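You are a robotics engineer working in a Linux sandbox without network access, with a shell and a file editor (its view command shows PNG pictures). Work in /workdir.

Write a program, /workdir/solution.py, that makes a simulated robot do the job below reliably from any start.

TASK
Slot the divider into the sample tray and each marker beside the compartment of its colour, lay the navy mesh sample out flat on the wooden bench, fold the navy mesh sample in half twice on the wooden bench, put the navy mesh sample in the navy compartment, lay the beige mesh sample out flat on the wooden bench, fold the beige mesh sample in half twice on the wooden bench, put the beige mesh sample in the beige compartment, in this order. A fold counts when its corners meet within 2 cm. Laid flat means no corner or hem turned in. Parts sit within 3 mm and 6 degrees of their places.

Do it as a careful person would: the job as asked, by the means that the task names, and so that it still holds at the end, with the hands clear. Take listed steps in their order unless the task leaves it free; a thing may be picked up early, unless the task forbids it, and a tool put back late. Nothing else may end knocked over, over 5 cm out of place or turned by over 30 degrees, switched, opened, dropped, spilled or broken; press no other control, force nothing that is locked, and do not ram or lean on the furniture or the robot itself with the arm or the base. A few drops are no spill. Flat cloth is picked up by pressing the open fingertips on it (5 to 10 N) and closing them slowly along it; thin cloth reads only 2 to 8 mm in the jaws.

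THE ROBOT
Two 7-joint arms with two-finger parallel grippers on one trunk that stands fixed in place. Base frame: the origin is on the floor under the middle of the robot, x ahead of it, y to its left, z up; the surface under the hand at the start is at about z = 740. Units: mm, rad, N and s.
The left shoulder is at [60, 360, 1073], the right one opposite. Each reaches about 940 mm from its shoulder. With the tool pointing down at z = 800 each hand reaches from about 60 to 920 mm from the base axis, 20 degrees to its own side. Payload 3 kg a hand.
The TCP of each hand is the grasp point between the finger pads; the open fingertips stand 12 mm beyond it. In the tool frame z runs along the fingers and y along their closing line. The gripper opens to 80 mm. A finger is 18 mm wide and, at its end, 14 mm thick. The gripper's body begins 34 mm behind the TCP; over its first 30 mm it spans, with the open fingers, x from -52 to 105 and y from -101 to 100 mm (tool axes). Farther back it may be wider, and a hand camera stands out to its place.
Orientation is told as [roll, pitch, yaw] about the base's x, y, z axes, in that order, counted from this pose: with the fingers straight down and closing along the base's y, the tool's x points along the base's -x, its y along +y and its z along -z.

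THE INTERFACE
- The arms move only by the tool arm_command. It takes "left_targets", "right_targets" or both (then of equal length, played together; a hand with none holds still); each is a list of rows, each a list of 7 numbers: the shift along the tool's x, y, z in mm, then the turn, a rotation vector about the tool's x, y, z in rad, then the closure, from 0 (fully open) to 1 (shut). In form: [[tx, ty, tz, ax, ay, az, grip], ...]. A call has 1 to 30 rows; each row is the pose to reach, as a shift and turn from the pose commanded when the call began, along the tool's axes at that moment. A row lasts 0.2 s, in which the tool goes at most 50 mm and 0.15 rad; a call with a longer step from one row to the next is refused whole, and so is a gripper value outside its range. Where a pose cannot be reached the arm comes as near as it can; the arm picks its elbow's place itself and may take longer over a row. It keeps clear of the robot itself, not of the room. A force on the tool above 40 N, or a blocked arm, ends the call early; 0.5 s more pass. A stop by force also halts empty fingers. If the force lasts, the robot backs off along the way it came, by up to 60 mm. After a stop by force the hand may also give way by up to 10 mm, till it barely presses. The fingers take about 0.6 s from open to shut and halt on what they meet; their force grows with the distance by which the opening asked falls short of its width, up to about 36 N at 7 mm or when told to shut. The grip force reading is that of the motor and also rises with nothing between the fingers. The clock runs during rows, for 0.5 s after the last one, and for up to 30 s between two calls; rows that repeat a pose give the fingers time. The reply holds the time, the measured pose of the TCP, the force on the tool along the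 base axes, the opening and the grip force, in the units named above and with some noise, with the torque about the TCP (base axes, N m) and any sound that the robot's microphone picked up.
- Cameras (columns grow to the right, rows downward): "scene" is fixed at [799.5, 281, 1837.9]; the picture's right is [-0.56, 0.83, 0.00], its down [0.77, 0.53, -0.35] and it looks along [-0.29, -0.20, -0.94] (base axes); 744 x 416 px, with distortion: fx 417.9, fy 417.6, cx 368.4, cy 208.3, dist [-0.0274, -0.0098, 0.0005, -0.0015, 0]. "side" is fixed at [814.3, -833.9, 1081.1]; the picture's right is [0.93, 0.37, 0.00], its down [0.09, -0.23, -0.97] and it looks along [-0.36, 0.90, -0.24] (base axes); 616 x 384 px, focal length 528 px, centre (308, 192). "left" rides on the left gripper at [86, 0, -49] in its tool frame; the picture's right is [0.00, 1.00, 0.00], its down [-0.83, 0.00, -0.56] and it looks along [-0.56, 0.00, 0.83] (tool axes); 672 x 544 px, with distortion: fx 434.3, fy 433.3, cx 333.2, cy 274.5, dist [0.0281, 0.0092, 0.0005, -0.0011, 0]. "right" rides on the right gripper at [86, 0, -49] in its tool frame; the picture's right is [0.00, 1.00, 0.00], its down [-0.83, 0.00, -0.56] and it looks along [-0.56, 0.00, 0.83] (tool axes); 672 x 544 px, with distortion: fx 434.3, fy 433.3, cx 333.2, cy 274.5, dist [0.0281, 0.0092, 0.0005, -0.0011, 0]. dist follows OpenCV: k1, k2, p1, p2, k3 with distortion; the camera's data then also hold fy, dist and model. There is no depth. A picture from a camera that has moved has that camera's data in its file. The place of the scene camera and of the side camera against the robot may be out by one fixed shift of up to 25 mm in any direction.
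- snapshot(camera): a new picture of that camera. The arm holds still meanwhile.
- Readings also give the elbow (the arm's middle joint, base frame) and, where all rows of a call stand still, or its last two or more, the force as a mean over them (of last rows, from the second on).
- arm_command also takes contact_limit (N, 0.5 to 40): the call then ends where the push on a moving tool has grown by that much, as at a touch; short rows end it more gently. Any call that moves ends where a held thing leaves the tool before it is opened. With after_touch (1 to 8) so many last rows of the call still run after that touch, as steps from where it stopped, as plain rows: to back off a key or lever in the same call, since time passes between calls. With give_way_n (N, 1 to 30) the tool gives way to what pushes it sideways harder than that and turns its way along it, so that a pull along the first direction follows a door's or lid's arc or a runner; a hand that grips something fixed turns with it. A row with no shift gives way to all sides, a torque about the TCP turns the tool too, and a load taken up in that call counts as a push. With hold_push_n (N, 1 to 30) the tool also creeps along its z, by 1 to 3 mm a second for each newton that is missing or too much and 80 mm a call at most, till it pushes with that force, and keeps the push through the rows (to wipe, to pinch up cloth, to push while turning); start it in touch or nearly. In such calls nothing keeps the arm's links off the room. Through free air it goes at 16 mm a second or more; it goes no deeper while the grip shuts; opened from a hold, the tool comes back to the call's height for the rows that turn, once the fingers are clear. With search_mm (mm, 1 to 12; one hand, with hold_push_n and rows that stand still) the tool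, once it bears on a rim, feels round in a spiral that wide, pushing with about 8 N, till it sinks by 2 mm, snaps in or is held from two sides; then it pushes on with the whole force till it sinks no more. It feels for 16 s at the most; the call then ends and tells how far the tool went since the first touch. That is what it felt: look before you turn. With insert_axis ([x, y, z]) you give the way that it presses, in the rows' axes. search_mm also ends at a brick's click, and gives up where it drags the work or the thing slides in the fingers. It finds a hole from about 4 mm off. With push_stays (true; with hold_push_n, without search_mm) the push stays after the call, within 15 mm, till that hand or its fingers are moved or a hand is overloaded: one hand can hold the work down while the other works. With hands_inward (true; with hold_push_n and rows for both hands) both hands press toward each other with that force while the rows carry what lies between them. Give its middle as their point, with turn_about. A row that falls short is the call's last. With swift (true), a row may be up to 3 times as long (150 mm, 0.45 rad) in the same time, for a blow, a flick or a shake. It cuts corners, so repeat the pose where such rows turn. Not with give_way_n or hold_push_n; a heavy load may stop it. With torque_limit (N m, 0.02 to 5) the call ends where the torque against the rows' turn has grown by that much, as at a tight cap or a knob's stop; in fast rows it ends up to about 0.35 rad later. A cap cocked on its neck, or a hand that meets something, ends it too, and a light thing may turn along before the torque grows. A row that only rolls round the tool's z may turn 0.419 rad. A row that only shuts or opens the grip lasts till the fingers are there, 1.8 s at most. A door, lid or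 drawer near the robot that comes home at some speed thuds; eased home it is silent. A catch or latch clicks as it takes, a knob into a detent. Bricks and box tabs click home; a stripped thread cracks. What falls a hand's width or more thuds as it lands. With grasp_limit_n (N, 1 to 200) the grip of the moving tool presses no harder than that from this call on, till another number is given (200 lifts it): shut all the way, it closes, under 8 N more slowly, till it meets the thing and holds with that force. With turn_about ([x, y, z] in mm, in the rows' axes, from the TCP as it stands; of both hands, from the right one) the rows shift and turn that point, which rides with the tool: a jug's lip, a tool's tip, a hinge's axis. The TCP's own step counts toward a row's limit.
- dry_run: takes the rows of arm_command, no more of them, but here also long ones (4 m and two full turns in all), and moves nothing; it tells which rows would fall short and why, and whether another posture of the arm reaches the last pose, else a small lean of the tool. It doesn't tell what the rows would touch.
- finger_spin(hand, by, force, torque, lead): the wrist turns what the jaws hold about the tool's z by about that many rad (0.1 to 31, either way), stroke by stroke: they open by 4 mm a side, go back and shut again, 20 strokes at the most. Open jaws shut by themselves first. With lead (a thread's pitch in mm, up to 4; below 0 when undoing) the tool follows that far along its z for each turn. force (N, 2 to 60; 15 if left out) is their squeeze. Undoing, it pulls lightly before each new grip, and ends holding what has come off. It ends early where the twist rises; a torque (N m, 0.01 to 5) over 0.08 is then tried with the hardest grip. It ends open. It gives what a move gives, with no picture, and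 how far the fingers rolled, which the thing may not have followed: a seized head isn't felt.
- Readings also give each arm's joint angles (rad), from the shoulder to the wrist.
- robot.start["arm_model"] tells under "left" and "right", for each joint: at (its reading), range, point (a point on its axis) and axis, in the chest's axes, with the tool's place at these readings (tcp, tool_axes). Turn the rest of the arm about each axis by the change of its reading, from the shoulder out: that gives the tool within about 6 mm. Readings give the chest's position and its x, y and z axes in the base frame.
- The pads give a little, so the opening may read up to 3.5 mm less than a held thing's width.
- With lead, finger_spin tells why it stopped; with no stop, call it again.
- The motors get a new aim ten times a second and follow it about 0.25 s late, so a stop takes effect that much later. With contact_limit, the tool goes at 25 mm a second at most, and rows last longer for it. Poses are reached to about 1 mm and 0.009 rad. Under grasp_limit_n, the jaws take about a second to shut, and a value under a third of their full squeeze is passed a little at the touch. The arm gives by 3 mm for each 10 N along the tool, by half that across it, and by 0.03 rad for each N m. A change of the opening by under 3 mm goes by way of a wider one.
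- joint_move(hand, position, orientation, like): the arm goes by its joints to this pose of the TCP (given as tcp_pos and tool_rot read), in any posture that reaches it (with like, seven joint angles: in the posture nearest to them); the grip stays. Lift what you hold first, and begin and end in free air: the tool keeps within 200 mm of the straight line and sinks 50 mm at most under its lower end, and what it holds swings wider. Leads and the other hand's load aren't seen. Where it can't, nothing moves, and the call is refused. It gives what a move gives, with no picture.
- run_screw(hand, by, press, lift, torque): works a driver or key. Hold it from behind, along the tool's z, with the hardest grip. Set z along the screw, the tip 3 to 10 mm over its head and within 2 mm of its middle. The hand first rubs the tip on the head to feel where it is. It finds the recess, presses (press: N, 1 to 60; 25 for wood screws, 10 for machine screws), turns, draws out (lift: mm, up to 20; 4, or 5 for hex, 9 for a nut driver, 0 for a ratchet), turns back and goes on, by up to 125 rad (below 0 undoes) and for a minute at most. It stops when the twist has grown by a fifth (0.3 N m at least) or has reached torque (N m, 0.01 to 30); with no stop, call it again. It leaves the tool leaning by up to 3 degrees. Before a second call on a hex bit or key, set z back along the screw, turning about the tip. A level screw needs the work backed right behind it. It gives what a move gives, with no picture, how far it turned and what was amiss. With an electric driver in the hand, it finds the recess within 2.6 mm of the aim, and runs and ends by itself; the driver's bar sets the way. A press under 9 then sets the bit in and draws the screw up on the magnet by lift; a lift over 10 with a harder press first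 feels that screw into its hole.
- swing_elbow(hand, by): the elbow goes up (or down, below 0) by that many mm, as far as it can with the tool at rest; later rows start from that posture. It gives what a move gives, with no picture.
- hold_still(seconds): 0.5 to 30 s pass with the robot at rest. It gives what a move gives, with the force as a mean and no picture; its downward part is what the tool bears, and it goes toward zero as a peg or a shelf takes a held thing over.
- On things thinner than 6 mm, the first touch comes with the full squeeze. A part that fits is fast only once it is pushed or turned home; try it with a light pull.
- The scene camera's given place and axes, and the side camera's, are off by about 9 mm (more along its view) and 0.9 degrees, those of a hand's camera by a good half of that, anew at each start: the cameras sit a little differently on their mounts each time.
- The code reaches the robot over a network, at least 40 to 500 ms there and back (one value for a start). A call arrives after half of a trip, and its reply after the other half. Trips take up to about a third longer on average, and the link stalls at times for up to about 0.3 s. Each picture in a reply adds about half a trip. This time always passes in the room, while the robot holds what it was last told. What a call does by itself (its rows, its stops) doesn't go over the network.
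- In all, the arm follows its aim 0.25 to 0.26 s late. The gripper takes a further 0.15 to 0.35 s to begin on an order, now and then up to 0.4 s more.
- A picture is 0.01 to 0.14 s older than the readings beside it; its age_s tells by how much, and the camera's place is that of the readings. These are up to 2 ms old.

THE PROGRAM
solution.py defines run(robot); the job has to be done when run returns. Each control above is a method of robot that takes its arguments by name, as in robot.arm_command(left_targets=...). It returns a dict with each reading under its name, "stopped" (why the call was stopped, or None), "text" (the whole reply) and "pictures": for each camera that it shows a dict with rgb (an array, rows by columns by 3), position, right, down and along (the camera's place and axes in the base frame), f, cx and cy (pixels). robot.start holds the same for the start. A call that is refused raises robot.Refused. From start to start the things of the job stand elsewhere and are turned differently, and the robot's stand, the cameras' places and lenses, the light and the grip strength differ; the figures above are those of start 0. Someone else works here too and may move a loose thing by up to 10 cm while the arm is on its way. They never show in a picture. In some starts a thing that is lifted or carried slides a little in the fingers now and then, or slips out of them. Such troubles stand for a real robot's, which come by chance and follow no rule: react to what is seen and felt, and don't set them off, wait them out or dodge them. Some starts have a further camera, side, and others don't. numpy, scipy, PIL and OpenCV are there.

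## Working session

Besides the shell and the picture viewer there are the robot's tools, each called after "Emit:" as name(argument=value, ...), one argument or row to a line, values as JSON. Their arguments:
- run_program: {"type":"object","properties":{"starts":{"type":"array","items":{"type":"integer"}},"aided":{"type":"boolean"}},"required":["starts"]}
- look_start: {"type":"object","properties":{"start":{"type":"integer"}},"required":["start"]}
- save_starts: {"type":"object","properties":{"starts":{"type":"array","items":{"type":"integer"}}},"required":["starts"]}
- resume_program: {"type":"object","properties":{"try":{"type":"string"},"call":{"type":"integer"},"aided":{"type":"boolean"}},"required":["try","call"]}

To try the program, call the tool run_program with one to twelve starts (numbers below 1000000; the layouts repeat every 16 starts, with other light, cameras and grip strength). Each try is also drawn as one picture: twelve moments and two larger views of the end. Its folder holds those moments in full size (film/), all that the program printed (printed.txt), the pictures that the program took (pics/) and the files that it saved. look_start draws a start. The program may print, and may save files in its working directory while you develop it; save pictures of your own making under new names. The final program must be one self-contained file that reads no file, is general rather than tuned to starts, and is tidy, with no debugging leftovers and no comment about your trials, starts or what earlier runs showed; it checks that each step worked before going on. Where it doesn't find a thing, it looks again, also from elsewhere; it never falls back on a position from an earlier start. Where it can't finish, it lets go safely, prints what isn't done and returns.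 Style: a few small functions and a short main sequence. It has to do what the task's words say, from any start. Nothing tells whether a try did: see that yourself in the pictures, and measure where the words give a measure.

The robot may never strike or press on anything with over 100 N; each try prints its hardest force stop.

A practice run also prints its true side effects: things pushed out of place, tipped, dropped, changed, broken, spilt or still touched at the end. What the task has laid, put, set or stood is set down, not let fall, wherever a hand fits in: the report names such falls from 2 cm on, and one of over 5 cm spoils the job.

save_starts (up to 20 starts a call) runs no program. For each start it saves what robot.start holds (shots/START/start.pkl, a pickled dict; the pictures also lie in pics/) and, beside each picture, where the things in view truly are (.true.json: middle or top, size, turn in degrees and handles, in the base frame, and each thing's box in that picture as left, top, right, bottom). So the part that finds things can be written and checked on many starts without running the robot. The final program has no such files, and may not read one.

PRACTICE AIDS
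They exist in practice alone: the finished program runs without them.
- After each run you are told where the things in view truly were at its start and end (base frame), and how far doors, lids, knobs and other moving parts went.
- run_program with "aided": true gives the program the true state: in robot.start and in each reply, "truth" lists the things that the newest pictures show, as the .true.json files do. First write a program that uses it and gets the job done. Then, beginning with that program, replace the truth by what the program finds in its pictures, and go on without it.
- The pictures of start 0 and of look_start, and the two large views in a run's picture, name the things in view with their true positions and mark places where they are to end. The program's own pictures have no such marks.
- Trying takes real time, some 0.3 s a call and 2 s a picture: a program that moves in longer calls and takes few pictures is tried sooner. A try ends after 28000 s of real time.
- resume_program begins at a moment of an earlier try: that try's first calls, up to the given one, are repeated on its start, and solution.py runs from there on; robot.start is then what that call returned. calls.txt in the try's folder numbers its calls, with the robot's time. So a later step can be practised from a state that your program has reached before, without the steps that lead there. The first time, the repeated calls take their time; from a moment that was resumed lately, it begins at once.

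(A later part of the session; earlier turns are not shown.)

```bash
cd /workdir; cat lib/50_cell.py; cat sm.sh; cat kv.py
```

```text
# ---------------------------------------------------------------- fitting out the tray

# A marker's and the divider's way into the slot: shifts of the lowest corner along and across it, pitch and roll.
ENTRY = np.array([[(-4, -3.5, .12, .22), (-4, 1, .12, .22), (-4, 2.5, .12, 0), (3, 2.5, .12, 0), (3.5, 2.5, 0, 0)],
                  [(-3, -2.5, .05, .3), (3, -2.5, .05, .3), (3, -2.5, -.02, .3), (3, 1.5, -.02, .3), (3, 2.5, 0, 0)]])


class Cell:
    """The robot at the bench, with what it has seen of the tray and the parts."""

    def __init__(self, robot):
        self.arms = Arms(robot)
        self.tray = None
        self.parts = {}
        self.last_seen = {}
        self.misses = []

    def survey_tray(self):
        """Finds the tray and, from several sides of it, how the right camera sits on its mount."""
        arms = self.arms
        arms.park("left")
        for x, y in ((600, -330), (600, 50), (560, -700), (600, -330)):
            view = arms.look("right", vec(x, y, BENCH), 620, 0.42)
            pose = view and tray_in(view)
            if not pose:
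                continue
            views = [view] + [arms.look("right", pose[0], *how) for how in ((480, 0.2, 0), (380, 0.3, 1.57), (420, 0.4, -0.9))]
            views = [view for view in views if view]
            seeds = [TRAY.fit([view], *TRAY.hunt([view], pose[0][None], pose[1][None], [10, 10, 6, .02, .02, .03]),
                              range(6), signed=True) for view in views]
            self.tray = TRAY.fit(views, at(pose[0], BENCH), yawed(bearing(pose[1][:, 0])), [0, 1, 5],
                                 [arms.lens["right"]], True, seeds)
            log('tray', self.tray[0], np.degrees(bearing(self.tray[1][:, 0])), [round(float(TRAY.score([view], *self.tray)), 2) for view in views])
            if len(views) > 2 and min(TRAY.score([view], *self.tray) for view in views) > 0.5:
                return
            arms.lens["right"][:] = 0
        raise Trouble("the tray was not found")

    def survey_left(self):
        """Finds, from the tray, how the left camera sits on its mount."""
        arms = self.arms
        arms.park("right")
        for how in ((560, 0.6, -1.2), (620, 0.7, -1.0), (520, 0.7, -1.4)):
            view = arms.look("left", self.tray[0] + [0, 60, 0], *how)
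            if view:
                seed = TRAY.hunt([view], self.tray[0][None], self.tray[1][None], [10, 10, 6, .02, .02, .03])
                TRAY.fit([view], *self.tray, [], [arms.lens["left"]], True, [TRAY.fit([view], *seed, range(6), signed=True)])
                log('left lens', arms.lens['left'] * [100, 100, 100, 1, 1, 1], TRAY.score([view], *self.tray))
                if TRAY.score([view], *self.tray) > 0.5:
                    break
                arms.lens["left"][:] = 0
        arms.park("left")

    def check_tray(self):
        """Looks where the tray stands now, and returns the picture."""
        for how in ((450, 0.2, 0.0), (560, 0.3, 1.2), (600, 0.4, -0.6)):
            view = self.arms.look("right", self.tray[0], *how)
            pose = view and (tray_near(view, *self.tray, 8) or tray_near(view, *self.tray, 120))
            if pose:
                self.tray = pose
                return view
        raise Trouble("the tray was lost from sight")

    def doubt(self, places):
        """What speaks against a part being at each place: the tray's wood is there, or a grasp there came to nothing."""
        inside = clearance(places, fixed_boxes(self.tray)[:4]) < 1.5
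        return inside + sum(0.1 * (np.linalg.norm(places - place, axis=-1) < 15) for place in self.misses)

    def find_parts(self, name, others):
        """Looks for a part, first where it was last, then all over the bench; notes the others seen with it."""
        first = at(self.last_seen.get(name, self.tray[0] + [130, 350, 0]), BENCH)
        spots = sorted(self.tray[0] + lattice((-120, 180), (-250, 50, 350, 650), [0]), key=lambda spot: span(spot, first))
        for k, spot in enumerate(([first] * 2 + spots) * 2):
            if k == 10:
                self.misses = []
            ways = ((450, 0.45, 0.3), (380, 0.5, 1.2), (420, 0.55, -0.4)) if k != 1 else ((300, 0.3, 0), (330, 0.4, 1.7), (330, 0.6, 0.7))
            views = [view for view in (self.arms.look("right", spot, *how) for how in ways) if view]
            for level in () if len(views) < 2 else (5,) if name == "divider" else (5, 27, 16):
                pose = search_part(views, name, spot, level, self.doubt, 0.64 + 0.1 * (level > 5) - 0.08 * (k >= 10))
                if pose:
                    found = {other: search_part(views, other, spot, 5, self.doubt, 0.66) for other in others}
                    for each, pose in {**found, name: pose}.items():
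                        if pose:
                            self.parts[each], self.last_seen[each] = pose, pose[0]
                            log('found', each, pose[0], pose[1][2], *truth(each, pose))
                    return views
        raise Trouble(f"the {NAME[name]} was not found")

    def obstacles(self, name):
        return fixed_boxes(self.tray) + [(*pose, SIZE[other]) for other, pose in self.parts.items() if other != name]

    def free_spot(self, room):
        """A bare place on the bench beside the tray."""
        wanted = at(self.tray[0] + [-70, 330, 0], BENCH)
        spots, view = grid(wanted, 120, 10), self.arms.look("right", wanted, 520, 0.1)
        if view is None:
            raise Trouble("no place to put a part down is in view")
        spot = spots[np.argmax(np.minimum(view.room_at(spots), room) - 0.1 * np.linalg.norm(spots - wanted, axis=1))]
        log('free', spot - wanted, view.room_at(spots).max())
        return spot

    def holds(self, hand, grasp):
        return abs(self.arms.width(hand) - grasp.width + 1) < 3

    def let_go(self, hand, gap):
        arms = self.arms
        arms.move(hand, gap=gap, rows=2)
        arms.glide({hand: [(arms.pos(hand) - arms.axes(hand)[:, 2] * 25,), (arms.pos(hand) - arms.axes(hand)[:, 2] * 25 + UP * 50,)]},
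                   step=15)

    def pick(self, name, grasp, views):
        """Takes a part up with the right hand, if a last look shows it still in its place."""
        arms, pose = self.arms, self.parts.pop(name)
        pos, axes = grasp.hand(pose, closed=False)
        arms.move("right", gap=80)
        if not arms.travel("right", pos - axes[:, 2] * 65, axes) and not arms.travel("right", pos + UP * 60, axes):
            return False
        view = arms.photo("right")
        self.misses.append(pose[0])
        nearby = BOX[name].hunt([view], pose[0][None], pose[1][None], [1, 1, 1, .01, .01, .01], 5)
        log('last look', BOX[name].score([view], *nearby), nearby[0] - pose[0])
        if BOX[name].score([view], *nearby) < 0.35 or np.linalg.norm(nearby[0] - pose[0]) > 7:
            return False
        pos, axes = grasp.hand(refine(views + [view], name, *pose), closed=False)
        arms.move("right", pos - axes[:, 2] * 32, axes, grasp.gap(), rows=4, step=12)
        arms.touch("right", pos, axes)
        if np.linalg.norm(pos - arms.pos("right")) < 8:
            arms.move("right", gap=0)
        if not self.holds("right", grasp):
            self.let_go("right", grasp.gap())
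            return False
        pos = arms.pos("right")
        # More than a newton hanging from the hand means that the part has caught on something.
        if arms.move("right", pos + UP * 16, step=4, contact_limit=6) and arms.weight("right") < 1.2:
            self.misses = []
            arms.move("right", pos + UP * 60, step=15)
            return self.holds("right", grasp)
        log('CAUGHT', arms.now['right_contact_force'])
        arms.touch("right", pos)
        self.let_go("right", grasp.gap())
        return False

    def bring(self, hand, name, grasp, goal, height):
        """Carries the held part to that height over a goal; tells whether it is there and still held."""
        arms = self.arms
        pos, axes = grasp.hand(goal)
        above = at(pos, max(pos[2] + 60, arms.pos(hand)[2]))
        done = arms.carry(hand, above, axes) and arms.move(hand, pos + UP * height, axes, step=15)
        self.last_seen[name] = arms.pos(hand) - arms.axes(hand) @ grasp.frame.T @ grasp.point
        return done and self.holds(hand, grasp)

    def put_down(self, hand, name, grasp, goal):
        if self.bring(hand, name, grasp, goal, 20):
            self.arms.touch(hand, grasp.hand(goal)[0] - UP * 12, limit=2.5)
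        self.let_go(hand, grasp.gap() + 8)

    def feel_in(self, name, grasp, goal, way):
        """Dips one corner of the held part into its slot, slides it up to the slot's walls and sets it straight."""
        arms, rim = self.arms, TRAY_HEIGHT - SLOT[name][2]

        def hand(signs, step, height):
            along, across, pitch, roll = step * np.tile(signs, 2)
            corner, axes = SIZE[name] * [*signs, -1] / 2, goal[1] @ spin([0, pitch, 0]) @ spin([-roll, 0, 0])
            return grasp.hand((goal[0] + goal[1] @ (corner + [along, across, height]) - axes @ corner, axes))

        def free(pos, axes):
            return clearance(pos + hand_points(grasp.width) @ axes.T, fixed_boxes(self.tray)).min() > 3 and arms.reaches("right", pos, axes)

        first, *steps = ENTRY[int(name == "divider")]
        near_end = np.sign(grasp.point[0]) or way
        signs = next((signs for signs in lattice([near_end, -near_end], [way, -way]) if free(*hand(signs, first, rim))), None)
        if signs is not None:
            arms.move("right", *hand(signs, first, rim + 14), step=15)
            arms.settle("right", *hand(signs, first, rim + 5))
            arms.move("right", *hand(signs, first, rim - 14), step=1.2, contact_limit=1.5)
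            height = (arms.pos("right") - hand(signs, first, 0)[0])[2]
            down = (-arms.axes("right")[2]).tolist()
            arms.glide({"right": [hand(signs, step, height) for step in steps]}, rows=6, hold_push_n=3.5, insert_axis=down)
            log('felt', name, signs, height - rim, arms.pos('right') - grasp.hand(goal)[0], arms.now['right_contact_force'])

    def insert(self, name, grasp, goal):
        """Feels the held part into its slot; if it will not go, the part is stood on the bench."""
        arms = self.arms
        for attempt, way in enumerate((1, -1, 1)):
            if not self.bring("right", name, grasp, goal, 75):
                return False
            pose = tray_near(arms.photo("right"), *self.tray, 8)
            self.tray = pose or self.tray
            if not pose:
                self.check_tray()
            centre, axes = seat(self.tray, name)
            goal = centre, axes @ yawed(np.pi * (axes[:, 0] @ goal[1][:, 0] < 0))
            if not self.bring("right", name, grasp, goal, 45):
                return False
            self.feel_in(name, grasp, goal, way)
            pos, axes = grasp.hand(goal)
            for search in ({}, {}, {"search_mm": 3}, {"search_mm": 3})[:2 + attempt]:
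                if arms.pos("right")[2] > pos[2] + 2 and self.holds("right", grasp):
                    arms.move("right", rows=10, hold_push_n=7, insert_axis=(-axes[2]).tolist(), **search)
                    log('left to go', name, search, arms.pos('right') - pos)
            if arms.pos("right")[2] < pos[2] + 4 or arms.touch("right", at(arms.pos("right"), pos[2] + 40), limit=12):
                self.let_go("right", grasp.width + 12)
                return True
        spot = self.free_spot(130)
        self.put_down("right", name, grasp, (spot + UP * SIZE[name][2] / 2, goal[1]))
        return False

    def press_home(self, name):
        """Presses on top of the slotted part with shut fingers; tells whether it is down on the tray's floor."""
        arms, (centre, axes) = self.arms, seat(self.tray, name)
        heights = []
        for shift in (85, -85) if name == "divider" else (0,):
            pos = centre + axes[:, 0] * shift + UP * (SIZE[name][2] / 2 + TIP)
            turn = tool(wrap(bearing(axes[:, 1]), np.pi))
            arms.move("right", gap=2)
            if not arms.carry("right", pos + UP * 45, turn):
                return False
            arms.move("right", pos + UP * 26, step=10)
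            arms.touch("right", pos - UP * 5, limit=10)
            heights.append(arms.pos("right")[2] - pos[2])
            log('pressed', name, heights[-1])
            arms.move("right", pos + UP * 45, step=15)
        return max(np.abs(heights)) < 2

    def looks_seated(self, name, view):
        """Whether a picture shows both ends of a part in their places."""
        centre, axes = seat(self.tray, name)
        guesses = combine(grid(centre, 12, 3), yawed(np.arange(-8, 9) * 4 / SIZE[name][0]) @ axes)
        pose = BOX[name].hunt([view], *guesses, [1.5, 1.5, 0, 0, 0, 2 / SIZE[name][0]])
        ends = pose[0] - centre + np.outer([-1, 1], pose[1][:, 0] - axes[:, 0]) * SIZE[name][0] / 2
        log('seated', name, BOX[name].score([view], *pose), ends @ axes[:, :2])
        return BOX[name].score([view], *pose) > 0.15 and abs(ends @ axes[:, 1]).max() < 7

    def is_home(self, name):
        return self.press_home(name) and (name != "divider" or self.looks_seated(name, self.check_tray()))

    def hand_over(self, grasp, goal, spot):
        """The left hand takes the divider, which the right holds by its edges, and stands it on the bench."""
        arms = self.arms
        if not self.bring("right", "divider", grasp, goal, 0):
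            return
        approach, outward = vec(0, -1, -1) / np.sqrt(2) @ goal[1], -np.sign(grasp.point[0]) * np.eye(3)[0]
        second = Grasp(outward * 70 - approach * 9, np.c_[outward, np.cross(approach, outward), approach], 0, SIZE["divider"][1])
        pos, axes = second.hand(goal)
        arms.move("left", gap=45)
        if arms.travel("left", pos - axes[:, 2] * 90, axes):
            arms.move("left", pos - axes[:, 2] * 35, axes, step=15)
            arms.touch("left", pos, axes)
            arms.move("left", gap=0, rows=8)
        if self.holds("left", second):
            self.let_go("right", 60)
            arms.park("right")
            turn = spin([np.pi / 4, 0, 0]) @ goal[1]
            self.put_down("left", "divider", second, (spot + UP * SIZE["divider"][2] / 2, turn))
        else:
            self.let_go("left", 45)
            arms.park("left")
            self.put_down("right", "divider", grasp, (spot + UP * SIZE["divider"][1] / 2, spin([-np.pi / 4, 0, 0]) @ goal[1]))
        arms.park("left")

    def rearrange(self, name, views):
        """Moves a part to a bare place, and stands it up if that can be done."""
        pose, size = self.parts[name], SIZE[name]
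        spot, flat = self.free_spot(size[0] / 2 + 60), levelled(pose[1])
        turns = yawed(np.radians([0, 45, -45, 90, -90, 135, -135, 180]))
        choices = [[(spot + UP * (abs(turn[2]) @ size / 2), turn) for turn in turns @ spin([tilt, 0, 0])] for tilt in (0, 0.16, -0.16)]
        choices.append([(spot + UP * (abs(flat[2]) @ size / 2), turn) for turn in sorted(turns @ flat, key=lambda turn: -turn[1, 2])])
        passing = name == "divider" and abs(flat[2, 1]) > 0.5
        if passing:
            lying = yawed(-bearing(flat[:, 0])) @ flat
            choices = [[(vec(520, 0, BENCH + 150), spin([np.pi / 4, 0, 0]) @ turn @ lying) for turn in yawed(vec(0, np.pi))]]
        for goals in choices:
            plan = plan_transfer(self.arms, grasps(name, pose[1]), pose, goals, self.obstacles(name))
            if plan:
                log('rearrange', name, plan[0].point, plan[0].frame[:, 2], plan[0].skew, plan[1][1][2])
                if self.pick(name, plan[0], views):
                    self.hand_over(*plan, spot) if passing else self.put_down("right", name, *plan)
                return
        self.misses.append(pose[0])

    def slot(self, name, waiting):
        """Puts a part into its slot; waiting names the parts that still stand about."""
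        for _ in range(14):
            self.parts.pop(name, None)
            views = self.find_parts(name, waiting)
            pose, (centre, axes) = self.parts[name], seat(self.tray, name)
            plan, upright = None, abs(pose[1][2, 2]) > 0.8
            if upright and span(pose[0], centre) < 6 and pose[0][2] < centre[2] + 10 and self.is_home(name):
                break
            if upright:
                pose = self.parts[name] = pose[0], pose[1] * [1, np.sign(pose[1][2, 2]), np.sign(pose[1][2, 2])]
                thin = [grasp for grasp in grasps(name, pose[1]) if grasp.width == SIZE[name][1]]
                plan = plan_transfer(self.arms, thin, pose, [(centre, axes), (centre, axes @ yawed(np.pi))], self.obstacles(name))
            in_the_way = [other for other in waiting if other in self.parts and upright
                          and clearance(self.parts[other][0], [(*pose, SIZE[name])]) < 90]
            if plan:
                log('plan', name, plan[0].point, plan[0].frame[:, 2], plan[0].skew)
                if self.pick(name, plan[0], views) and self.insert(name, *plan) and self.is_home(name):
                    break
            else:
                self.rearrange(min(in_the_way, key=lambda other: self.parts[other][0][1], default=name), views)
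        else:
            raise Trouble(f"the {NAME[name]} would not go into its slot")
        self.parts[name] = seat(self.tray, name)
#!/bin/bash
# sm.sh run [pattern]: short logs of a run
date; for d in /workdir/runs/$1_*; do echo "== $(basename $d)"; grep -v "^  #" $d/log.txt | grep -E "${2:-.}" | sed 's/\.0\b//g' | cut -c1-${3:-130}; done
exec(open('/workdir/sv.py').read())
def kv(p):
    v=pickle.load(open(p,'rb')); K=v['inner']
    return View(dict(rgb=v['rgb'],position=v['place'],right=v['frame'][:,0],down=v['frame'][:,1],along=v['frame'][:,2],f=K[0,0],fy=K[1,1],cx=K[0,2],cy=K[1,2]),v['lens'])
import re, os
def hm(m,lo,span): return cv2.applyColorMap((np.clip((m.height-lo)/span,0,1)*255).astype(np.uint8),cv2.COLORMAP_TURBO)[...,::-1]
def gam(v): r=v.rgb; return 255*(r/255)**(0.6 if np.median(r[150:350,250:420])<110 else 1.3)
def crop(p,box=(90,390,130,530),size=(280,210)):
    if not os.path.exists(p): return np.zeros((size[1],size[0],3))
    return cv2.resize(gam(kv(p))[box[0]:box[1],box[2]:box[3]],size,interpolation=cv2.INTER_AREA)
def smp(pre,c,reach,z):
    V=[kv(f'{pre}_{k}.pkl') for k in range(3)]
    return Sample(V,c,V[0].on_plane(V[0].inner[:2,2]-[0,55],z)[0],reach,z)
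import glob
def pic(run,L,i,g=0.65):
    n=sum(' snap ' in l for l in L[:i]); fs=sorted((f for f in glob.glob(f'{run}/pics/*.png') if not os.path.basename(f).startswith('000')),key=lambda f:int(os.path.basename(f).split('_')[0]))
    return 255*(cv2.imread(fs[n-1])[...,::-1]/255.)**g
def tag(im,t,s=1.2):
    im=np.clip(im,0,255).astype(np.uint8).copy(); cv2.putText(im,str(t),(4,int(28*s)),0,s,(255,0,0),max(1,int(2.2*s))); return im
def lines(run): return open(run+'/log.txt').read().split('\n')
```

```bash
cd /workdir; cat lib/30_rigid.py lib/35_tray.py lib/36_parts.py lib/40_grasp.py
```

```text
# ---------------------------------------------------------------- finding rigid things

class Shape:
    """Points along a thing's edges: each with its edge's direction and the normals of its two faces."""

    def __init__(self, edges, spacing, least=0.4):
        rows = []
        for a, b, first, second in edges:
            length = np.linalg.norm(b - a)
            count = max(2, round(length / spacing))
            rows += [(a + (b - a) * (i + 0.5) / count, (b - a) / length, first, second) for i in range(count)]
        self.points, self.along, *self.faces = np.moveaxis(np.array(rows, np.float32), 1, 0)
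        self.least = least * len(rows)

    def project(self, view, centres, axes):
        """For many poses: the points' pixels, their edges' normals in the picture, and which of them show."""
        place, matrix = view.camera()
        turn = np.moveaxis(matrix @ axes, 1, 0).astype(np.float32)
        u, v, w = turn @ self.points.T + (matrix @ (centres - place).T).astype(np.float32)[..., None]
        du, dv, dw = turn @ self.along.T
        w = np.maximum(w, 1)
        u, v = u / w, v / w
        nx, ny = dv - v * dw, u * dw - du
        length = np.sqrt(nx * nx + ny * ny) + 1e-6
        sight = np.einsum("ni,nij->nj", place - centres, axes).astype(np.float32)
        facing = np.maximum(*(sight @ face.T - (self.points * face).sum(1) for face in self.faces))
        pixels = np.stack([u, v], -1)
        return pixels, nx / length, ny / length, (facing > 0.05 * w) & view.shows(pixels)

    def score(self, views, centres, axes, scale=0):
        """How well the edges lie on edges of the pictures at each pose, from about 0 to 1."""
        centres, axes, total, count = centres.reshape(-1, 3), axes.reshape(-1, 3, 3), 0, 0
        for view in views:
            pixels, nx, ny, seen = self.project(view, centres, axes)
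            grain = sample(view.grain[scale], pixels)
            total = total + (seen * (grain[..., 0] * (nx * nx - ny * ny) + grain[..., 1] * 2 * nx * ny)).sum(1)
            count = count + seen.sum(1)
        return np.squeeze(total / np.maximum(count, self.least))

    def hunt(self, views, centres, axes, spread, rounds=7):
        """The best pose near the given ones, by random steps that shrink; spread is three shifts and three turns."""
        random = np.random.default_rng(0)
        for k in range(rounds):
            scores = self.score(views, centres, axes, int(k < rounds / 2))
            best = np.argsort(-scores)[:24]
            if k == rounds - 1:
                return centres[best[0]], axes[best[0]]
            parents = np.tile(best, 20)
            steps = random.normal(size=(len(parents), 6)) * spread * 0.62 ** k
            steps[:len(best)] = 0
            centres, axes = centres[parents] + steps[:, :3], Rotation.from_rotvec(steps[:, 3:]).as_matrix() @ axes[parents]

    def match(self, view, centre, axes, reach, signed):
        """The picture's edge nearest to each visible point: indices, pixels, normals and weights."""
        pixels, nx, ny, seen = (value[0] for value in self.project(view, centre[None], axes[None]))
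        pixels, normals, steps = pixels[seen], np.c_[nx, ny][seen], np.arange(-reach - 1, reach + 1.1, 0.5)
        line = pixels[:, None] + steps[:, None] * normals[:, None]
        profile = sum(sample(view.rgb, line + k * normals[:, None, ::-1] * [1, -1]) for k in (-2, -1, 0, 1, 2)) / 5
        slope = ndimage.gaussian_filter1d(profile, 1.4, axis=1, order=1)
        slope = np.maximum(slope[..., :2].sum(-1), 0) if signed else np.linalg.norm(slope, axis=-1)
        rank = slope * np.exp(-(steps / reach) ** 2)
        rank[:, 1:-1] *= (slope[:, 1:-1] >= slope[:, 2:]) & (slope[:, 1:-1] >= slope[:, :-2])
        best = rank[:, 1:-1].argmax(1) + 1
        before, peak, after = (slope[np.arange(len(best)), best + k] for k in (-1, 0, 1))
        offset = steps[best] + 0.25 * np.clip((after - before) / (2 * peak - before - after + 1e-6), -2, 2)
        weight = peak / (peak + 0.04 * view.rgb.mean()) * (rank[:, 1:-1].max(1, initial=0) > 0)
        return np.flatnonzero(seen), pixels + offset[:, None] * normals, normals, weight

    def fit(self, views, centre, axes, free, lenses=(), signed=False, seeds=None):
        """Refines the free ones of a pose's three shifts and three turns, and the given lenses with it."""
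        def apply(x):
            change = np.zeros(6)
            change[list(free)] = x[:len(free)]
            for i, lens in enumerate(lenses):
                lens[:] = x[len(free) + 1 + 6 * i:][:6] * [.01, .01, .01, 1, 1, 1]
            return centre + change[:3], spin(change[3:] * 0.01) @ axes

        def misfit(x):
            c, a = apply(x)
            gaps = [weight * (((view.pixels(self.points[i] @ a.T + c) - found) * normals).sum(1) + x[len(free)] * signed)
                    for view, (i, found, normals, weight) in zip(views, matches)]
            return np.r_[np.concatenate(gaps), 0.02 * x[:len(free)], 0.3 * x[len(free):]]

        x = np.r_[np.zeros(len(free) + 1), np.ravel([lens / [.01, .01, .01, 1, 1, 1] for lens in lenses])]
        for reach in (4, 3, 2, 2):
            matches = [self.match(view, *pose, reach, signed) for view, pose in zip(views, seeds or [apply(x)] * len(views))]
            x = least_squares(misfit, x, loss="cauchy", f_scale=5 if seeds else reach / 8, max_nfev=15).x
            seeds = None
        self.res = misfit(x); self.x = x; self.matches = matches
        return apply(x)


def frame_edges(x, y, z, length, width, bright_inside):
    """A level rectangle's edges, run so that their normals in a picture point to the bright side."""
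    ring = [vec(x + i * length / 2, y + j * width / 2, z) for i, j in ((-1, -1), (1, -1), (1, 1), (-1, 1))]
    ring = ring if bright_inside else ring[::-1]
    return [(ring[i - 1], ring[i], UP, UP) for i in range(4)]


def box_edges(size):
    half, unit = np.diag(size) / 2, np.eye(3)
    return [(a * half[i - 1] + b * half[i - 2] - half[i], a * half[i - 1] + b * half[i - 2] + half[i],
             a * unit[i - 1], b * unit[i - 2]) for i in range(3) for a in (-1, 1) for b in (-1, 1)]


# ---------------------------------------------------------------- the tray

SLOT = {"navy": vec(-100, -120, 16), "beige": vec(100, -120, 16), "divider": vec(0, 31, 6)}
COMPARTMENT = {"navy": vec(-100, 31, 6), "beige": vec(100, 31, 6)}
TRAY_HEIGHT = 30.0
TRAY_RIM = (frame_edges(0, 0, TRAY_HEIGHT, 410, 310, True) + frame_edges(0, 31, TRAY_HEIGHT, 394, 232, False))
TRAY = Shape(TRAY_RIM + [edge for colour in COMPARTMENT for edge in
                         frame_edges(*COMPARTMENT[colour], 40, 120, colour == "beige")
                         + frame_edges(*SLOT[colour][:2], TRAY_HEIGHT, 14.6, 50.6, False)], 6, least=0.08)


def tray_in(view):
    """The tray's pose from one picture, going by its navy label, or None."""
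    for least in (0.6, 0.45, 0.33, 0.24):
        _, labels, stats, _ = cv2.connectedComponentsWithStats((view.blue > least).astype(np.uint8))
        for label in np.flatnonzero(stats[1:, 4] > 200) + 1:
            spots = view.on_plane(np.argwhere(labels == label)[:, ::-1], BENCH + 6)[:, :2]
            middle, size, degrees = cv2.minAreaRect(spots.astype(np.float32))
            if 90 < max(size) < 150 and 25 < min(size) < 60:
                axes = yawed(np.radians(degrees) + (size[0] > size[1]) * np.pi / 2 + vec(0, np.pi))
                pose = TRAY.hunt([view], at(middle, BENCH + 6) - axes @ COMPARTMENT["navy"], axes, [6, 6, 5, .01, .01, .03])
                log('tray_in', least, TRAY.score([view], *pose))
                if TRAY.score([view], *pose) > 0.35:
                    return pose
    return None


def tray_near(view, centre, axes, reach):
    """The tray's pose from one picture, if it is within reach of a given pose, or None."""
    centres, turns = combine(grid(centre, reach, min(8, reach / 2)), yawed(np.arange(-reach, reach + 1, 8) / 200) @ axes)
    best = np.argsort(-Shape(TRAY_RIM, 20).score([view], centres, turns, 1))[:300]
    pose = TRAY.hunt([view], centres[best], turns[best], [3, 3, 0, 0, 0, 0.015])
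    log('tray_near', TRAY.score([view], *pose), pose[0] - centre)
    return TRAY.fit([view], *pose, [0, 1, 5], signed=True) if TRAY.score([view], *pose) > 0.5 else None
# ---------------------------------------------------------------- the divider and the markers

NAME = {"divider": "divider", "navy": "navy marker", "beige": "beige marker"}
SIZE = {"divider": vec(231, 8, 36), "navy": vec(50, 14, 42), "beige": vec(50, 14, 42)}
STANCES = (np.eye(3), spin([np.pi / 2, 0, 0]), spin([0, np.pi / 2, 0]))


class Box(Shape):
    """A box's shape; it scores low on edges that run on beyond its corners, and a brown one on other colours."""

    def __init__(self, size, spacing, brown=False):
        edges = box_edges(size)
        self.skin = brown and Shape([(size * [-0.48, y, z], size * [0.48, y, z], *[vec(0, 2 * y, 0)] * 2)
                                     for y in (-0.5, 0.5) for z in (-0.44, -0.25, 0.25, 0.44)], 2 * spacing)
        super().__init__(edges, spacing)
        self.beyond = Shape([(end + way * 5, end + way * 17, *faces) for a, b, *faces in edges
                             for end, way in ((a, (a - b) / np.linalg.norm(a - b)), (b, (b - a) / np.linalg.norm(a - b)))
                             if np.linalg.norm(a - b) > 20], 12)

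    def score(self, views, centre, axes, scale=0):
        score = super().score(views, centre, axes, scale) - 0.6 * np.maximum(self.beyond.score(views, centre, axes, scale), 0)
        for view in views if self.skin else ():
            pixels, _, _, seen = self.skin.project(view, centre.reshape(-1, 3), axes.reshape(-1, 3, 3))
            score = score + 0.5 / len(views) * np.squeeze((seen * (sample(view.brown, pixels) - 0.7)).mean(1) * 2)
        return score


BOX = {name: Box(size, size[0] / 12, name == "divider") for name, size in SIZE.items()}


def face_colour(views, name, centre, axes):
    """Blueness and brightness, against the bench, of the faces that a box at this pose would show."""
    blues, lights = [], []
    skin = lattice(*[np.linspace(-1, 1, 6)] * 3)
    skin = skin[(abs(skin) == 1).sum(1) == 1]
    points, normals = centre + (skin * SIZE[name] / 2) @ axes.T, np.fix(skin) @ axes.T
    for view in views:
        pixels, sight = view.pixels(points), view.place - points
        pixels = pixels[view.shows(pixels) & ((sight * normals).sum(1) > 0.3 * np.linalg.norm(sight, axis=1))]
        blues += list(sample(view.blue, pixels))
        lights += list(sample(view.light, pixels))
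    return (np.median(blues), np.median(lights)) if blues else (np.nan, np.nan)


def has_colour(views, name, centre, axes):
    blue, light = face_colour(views, name, centre, axes)
    return {"navy": blue > 0.45, "beige": blue < 0.35 and light > -0.5, "divider": blue < 0.6 and light < -0.15}[name]


def lettering(views, centre, axes):
    """How much rougher a marker's faces are near its top, where the name stands, than lower down."""
    x, z = np.meshgrid(np.arange(-18, 19, 3), [15.5, 13, 10.5, 0, -5, -10, -15])
    total, weights = 0, 0.3
    for view in views:
        sight = (view.place - centre) @ axes
        pixels = view.pixels(centre + np.stack([x, 0 * x + 7 * np.sign(sight[1]), z], -1) @ axes.T)
        rough = abs(np.diff(sample(view.light, pixels))).mean(1)
        weight = view.shows(pixels).all() * (sight[1] / np.linalg.norm(sight)) ** 2 * 4
        total, weights = total + weight * (rough[:3].mean() - 2 * rough[3:].mean()), weights + weight
    return np.clip(2 * total / weights, -0.25, 0.25)


def rate(views, name, centre, axes):
    """How surely the part is at a pose, and the pose with the part's top as its z."""
    flips = [axes, axes * [1, -1, -1]]
    marks = [0.01 * flip[2, 2] + (name != "divider") * lettering(views, centre, flip) for flip in flips]
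    score = (BOX[name].score(views, centre, axes) + max(marks)) * has_colour(views, name, centre, axes)
    return score, (centre, flips[np.argmax(marks)])


def divider_guesses(views, spot):
    """Sets of poses along the runs of places that every picture shows brown."""
    steps, shown, brown = np.arange(-260, 260, 4), 0, 0
    places = at(spot, BENCH) + lattice(steps, steps, np.arange(2, 90, 4))
    for view in views:
        pixels = view.pixels(places)
        shown = shown + view.shows(pixels)
        brown = brown + view.shows(pixels) * (sample(view.brown, pixels) > 0.4)
    solid = (shown > 1) & (brown == shown)
    labels = ndimage.label(ndimage.binary_dilation(solid.reshape(len(steps), len(steps), -1), iterations=2))[0].ravel()
    counts = np.bincount(labels[solid])
    for label in (label for label in np.argsort(-counts)[:3] if counts[label] > 100):
        run = places[solid & (labels == label)]
        along = np.linalg.svd(run - run.mean(0), full_matrices=False)[2][0]
        axes = yawed(bearing(along)) @ spin([0, -np.arcsin(along[2]), 0])
        centres = run.mean(0) + lattice(np.arange(-60, 61, 6), [-4, 0, 4], [-8, -4, 0, 4, 8]) @ axes.T
        for rolls in np.arange(0, np.pi, np.pi / 24).reshape(6, 4):
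            yield combine(centres, np.array([axes @ spin([roll, 0, 0]) for roll in rolls]))


def marker_guesses(views, spot, level, doubt):
    """Sets of poses at the places, about that high above the bench, where the edges look most like a marker's."""
    size, spots, busy = SIZE["navy"], grid(at(spot, BENCH + level + 15), 240, 6), 0
    for view in views:
        pixels = view.pixels(spots)
        busy = busy + view.shows(pixels) * (sample(blur(np.linalg.norm(view.grain[0], axis=2), 9), pixels) > 0.1)
    spots, rough = spots[busy >= 2], Box(size, 12.5)
    tilts = [spin([x, y, 0]) for x, y in ((0, 0), (0.3, 0), (-0.3, 0), (0, 0.28), (0, -0.28))]
    for stance, tries in zip(STANCES, (8, 3, 3) if len(spots) > 1 else ()):
        centres, axes = combine(spots + UP * (abs(stance[2]) @ size / 2 - 15), yawed(np.arange(0, np.pi, 0.24)) @ stance)
        scores = np.concatenate([np.ravel(rough.score(views, centres[i:i + 2000], axes[i:i + 2000], 1))
                                 for i in range(0, len(centres), 2000)]) - doubt(centres)
        for _ in range(tries):
            best, yaw = centres[scores.argmax()], bearing(axes[scores.argmax()] @ stance[0])
            scores[np.linalg.norm(centres - best, axis=1) < 20] = -9
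            near = yawed(yaw + np.arange(-6, 7) * 0.24)
            yield combine(grid(best, 12, 4), np.concatenate([near @ tilt @ stance for tilt in tilts]))


def search_part(views, name, spot, level, doubt, least):
    """The pose of a part near a spot, or None; its score, less the doubt about its place, has to reach the least."""
    size = SIZE[name]
    guesses = divider_guesses(views, spot) if name == "divider" else marker_guesses(views, spot, level, doubt)
    found = [rate(views, name, *BOX[name].hunt(views, *poses, [4, 4, 5, *[8 / size[0]] * 3], 8)) for poses in guesses]
    found = [(score, settled(views, name, *pose)) for score, pose in found if score > least]
    found = [(score - doubt(centre), (centre, axes)) for score, (centre, axes) in found
             if centre[2] - abs(axes[2]) @ size / 2 > BENCH - 6]
    log(name, level, sorted([round(float(f[0]), 2) for f in found])[::-1][:3])
    return max([(least, None), *found], key=lambda item: item[0])[1]


def settled(views, name, centre, axes):
    """A part's pose made exact; it counts as level unless a tilt fits the pictures clearly better."""
    box = BOX[name]
    flat = box.hunt(views, *combine(grid(centre, 4, 2), levelled(axes)[None]), [2, 2, 4, 0, 0, 4 / SIZE[name][0]])
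    level = box.score(views, *flat) > box.score(views, centre, axes) - (0.12 if name == "divider" else 0.03)
    return refine(views, name, *(flat if level else (centre, axes)))


def levelled(axes):
    """The nearest axes of which one is plumb."""
    plumb = axes[:, np.argmax(abs(axes[2]))]
    return spin(np.cross(plumb * np.sign(plumb[2]), UP) / np.sinc(np.arccos(min(1, abs(plumb[2]))) / np.pi)) @ axes


def refine(views, name, centre, axes):
    """Fits a part's pose to the pictures; a part that rests level stays level."""
    return BOX[name].fit(views, centre, axes, [0, 1, 2, 5] if abs(axes[2]).max() > 0.9999 else range(6))
# ---------------------------------------------------------------- planning grasps

def hand_points(gap):
    """Points on the outside of a hand, in its tool frame."""
    x, side, outer, z = lattice([-9, 0, 9], [-1, 1], [0, 0.5, 1], np.arange(TIP, -35, -7.5)).T
    fingers = np.c_[x, side * (gap / 2 + outer * (14 + 0.6 * (TIP - z))), z]
    return np.r_[fingers, lattice(np.linspace(-52, 105, 12), np.linspace(-100, 100, 14), [-34])]


def clearance(points, boxes):
    """The distance from each point to the nearest of the boxes, given as (centre, axes, size)."""
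    return np.min([np.linalg.norm(np.maximum(abs((points - centre) @ axes) - size / 2, 0), axis=-1)
                   for centre, axes, size in boxes], axis=0)


def fixed_boxes(tray):
    """The tray's walls and floor, and the bench under it."""
    centre, axes = tray
    blocks = [(0, -120, 15, 410, 70, 30), (0, 151, 15, 410, 8, 30), (-201, 0, 15, 8, 310, 30), (201, 0, 15, 8, 310, 30),
              (0, 0, 3, 410, 310, 6), (0, 0, -100, 4000, 4000, 200)]
    return [(centre + axes @ block[:3], axes, vec(*block[3:])) for block in blocks]


def seat(tray, name):
    """The pose of a part that sits in its slot."""
    centre, axes = tray
    return centre + axes @ (SLOT[name] + UP * SIZE[name][2] / 2), axes @ yawed(np.pi / 2)


class Grasp(NamedTuple):
    point: np.ndarray       # the TCP in the part's frame
    frame: np.ndarray       # the tool's axes in the part's frame, once the pads hold it
    skew: float             # how far the pads slant against the part before they close
    width: float

    def gap(self):
        return self.width + 16 + 40 * abs(self.skew)

    def hand(self, pose, closed=True):
        """The hand's pose for a pose of the part."""
        slant = spin(self.frame[:, 0] * self.skew * (not closed))
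        return pose[0] + pose[1] @ self.point, pose[1] @ slant @ self.frame


def grasps(name, axes):
    """Ways to hold a part as it rests, the plainest first."""
    size, unit, options = SIZE[name], np.eye(3), []
    top = np.argmax(abs(axes[2]))
    up = unit[top] * np.sign(axes[2, top])
    deepest = size[1] - TIP - 2 if top == 1 else 9
    leans, skews = np.radians([0, -11, 11, -22, 22, -33, 33, -45, 45, -57, 57]), np.radians([0, -5, 5, -10, 10, -15, 15, -20, 20])
    for across in (k for k in range(3) if k != top and size[k] < 60):
        shifts = (0, -13, 13) if name != "divider" else (45, 60, 75, 90) if across == 1 else (65, 85)
        for sign, shift, lean, skew, rise in lattice([-1, 1], shifts, leans, skews, (0, 4)):
            frame = np.c_[np.cross(unit[across] * sign, -up), unit[across] * sign, -up]
            point = up * (size[top] / 2 - deepest + rise) + frame[:, 0] * shift
            cost = abs(lean) + 2.5 * abs(skew) + abs(shift) / 100 + rise / 10
            options.append((cost, Grasp(point, frame @ spin([0, lean, 0]), skew, size[across])))
    return [grasp for _, grasp in sorted(options, key=lambda option: option[0])]


def plan_transfer(arms, options, pose, goals, boxes):
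    """One of the grasps, and one of the goals to which the right hand can take the part with it, or None."""
    def room(pos, axes, points):
        far = np.linalg.norm(pos - 207 * axes[:, 2] - arms.shoulder("right")) > 800
        return 0 if far else clearance(pos + points @ axes.T, boxes).min()

    def reaches(pos, axes):
        return arms.reaches("right", pos, axes) and arms.reaches("right", pos + UP * 60, axes)

    for margin in (6, 1):
        for grasp in options:
            points, (pos, axes) = hand_points(grasp.gap()), grasp.hand(pose, closed=False)
            if room(pos, axes, points) > 1 and room(pos + UP * 6, axes, points) > margin:
                free = [goal for goal in goals if room(*grasp.hand(goal), points) > 1]
                goal = free and reaches(pos, axes) and next((goal for goal in free if reaches(*grasp.hand(goal))), None)
                if goal:
                    return grasp, goal
    return None
```

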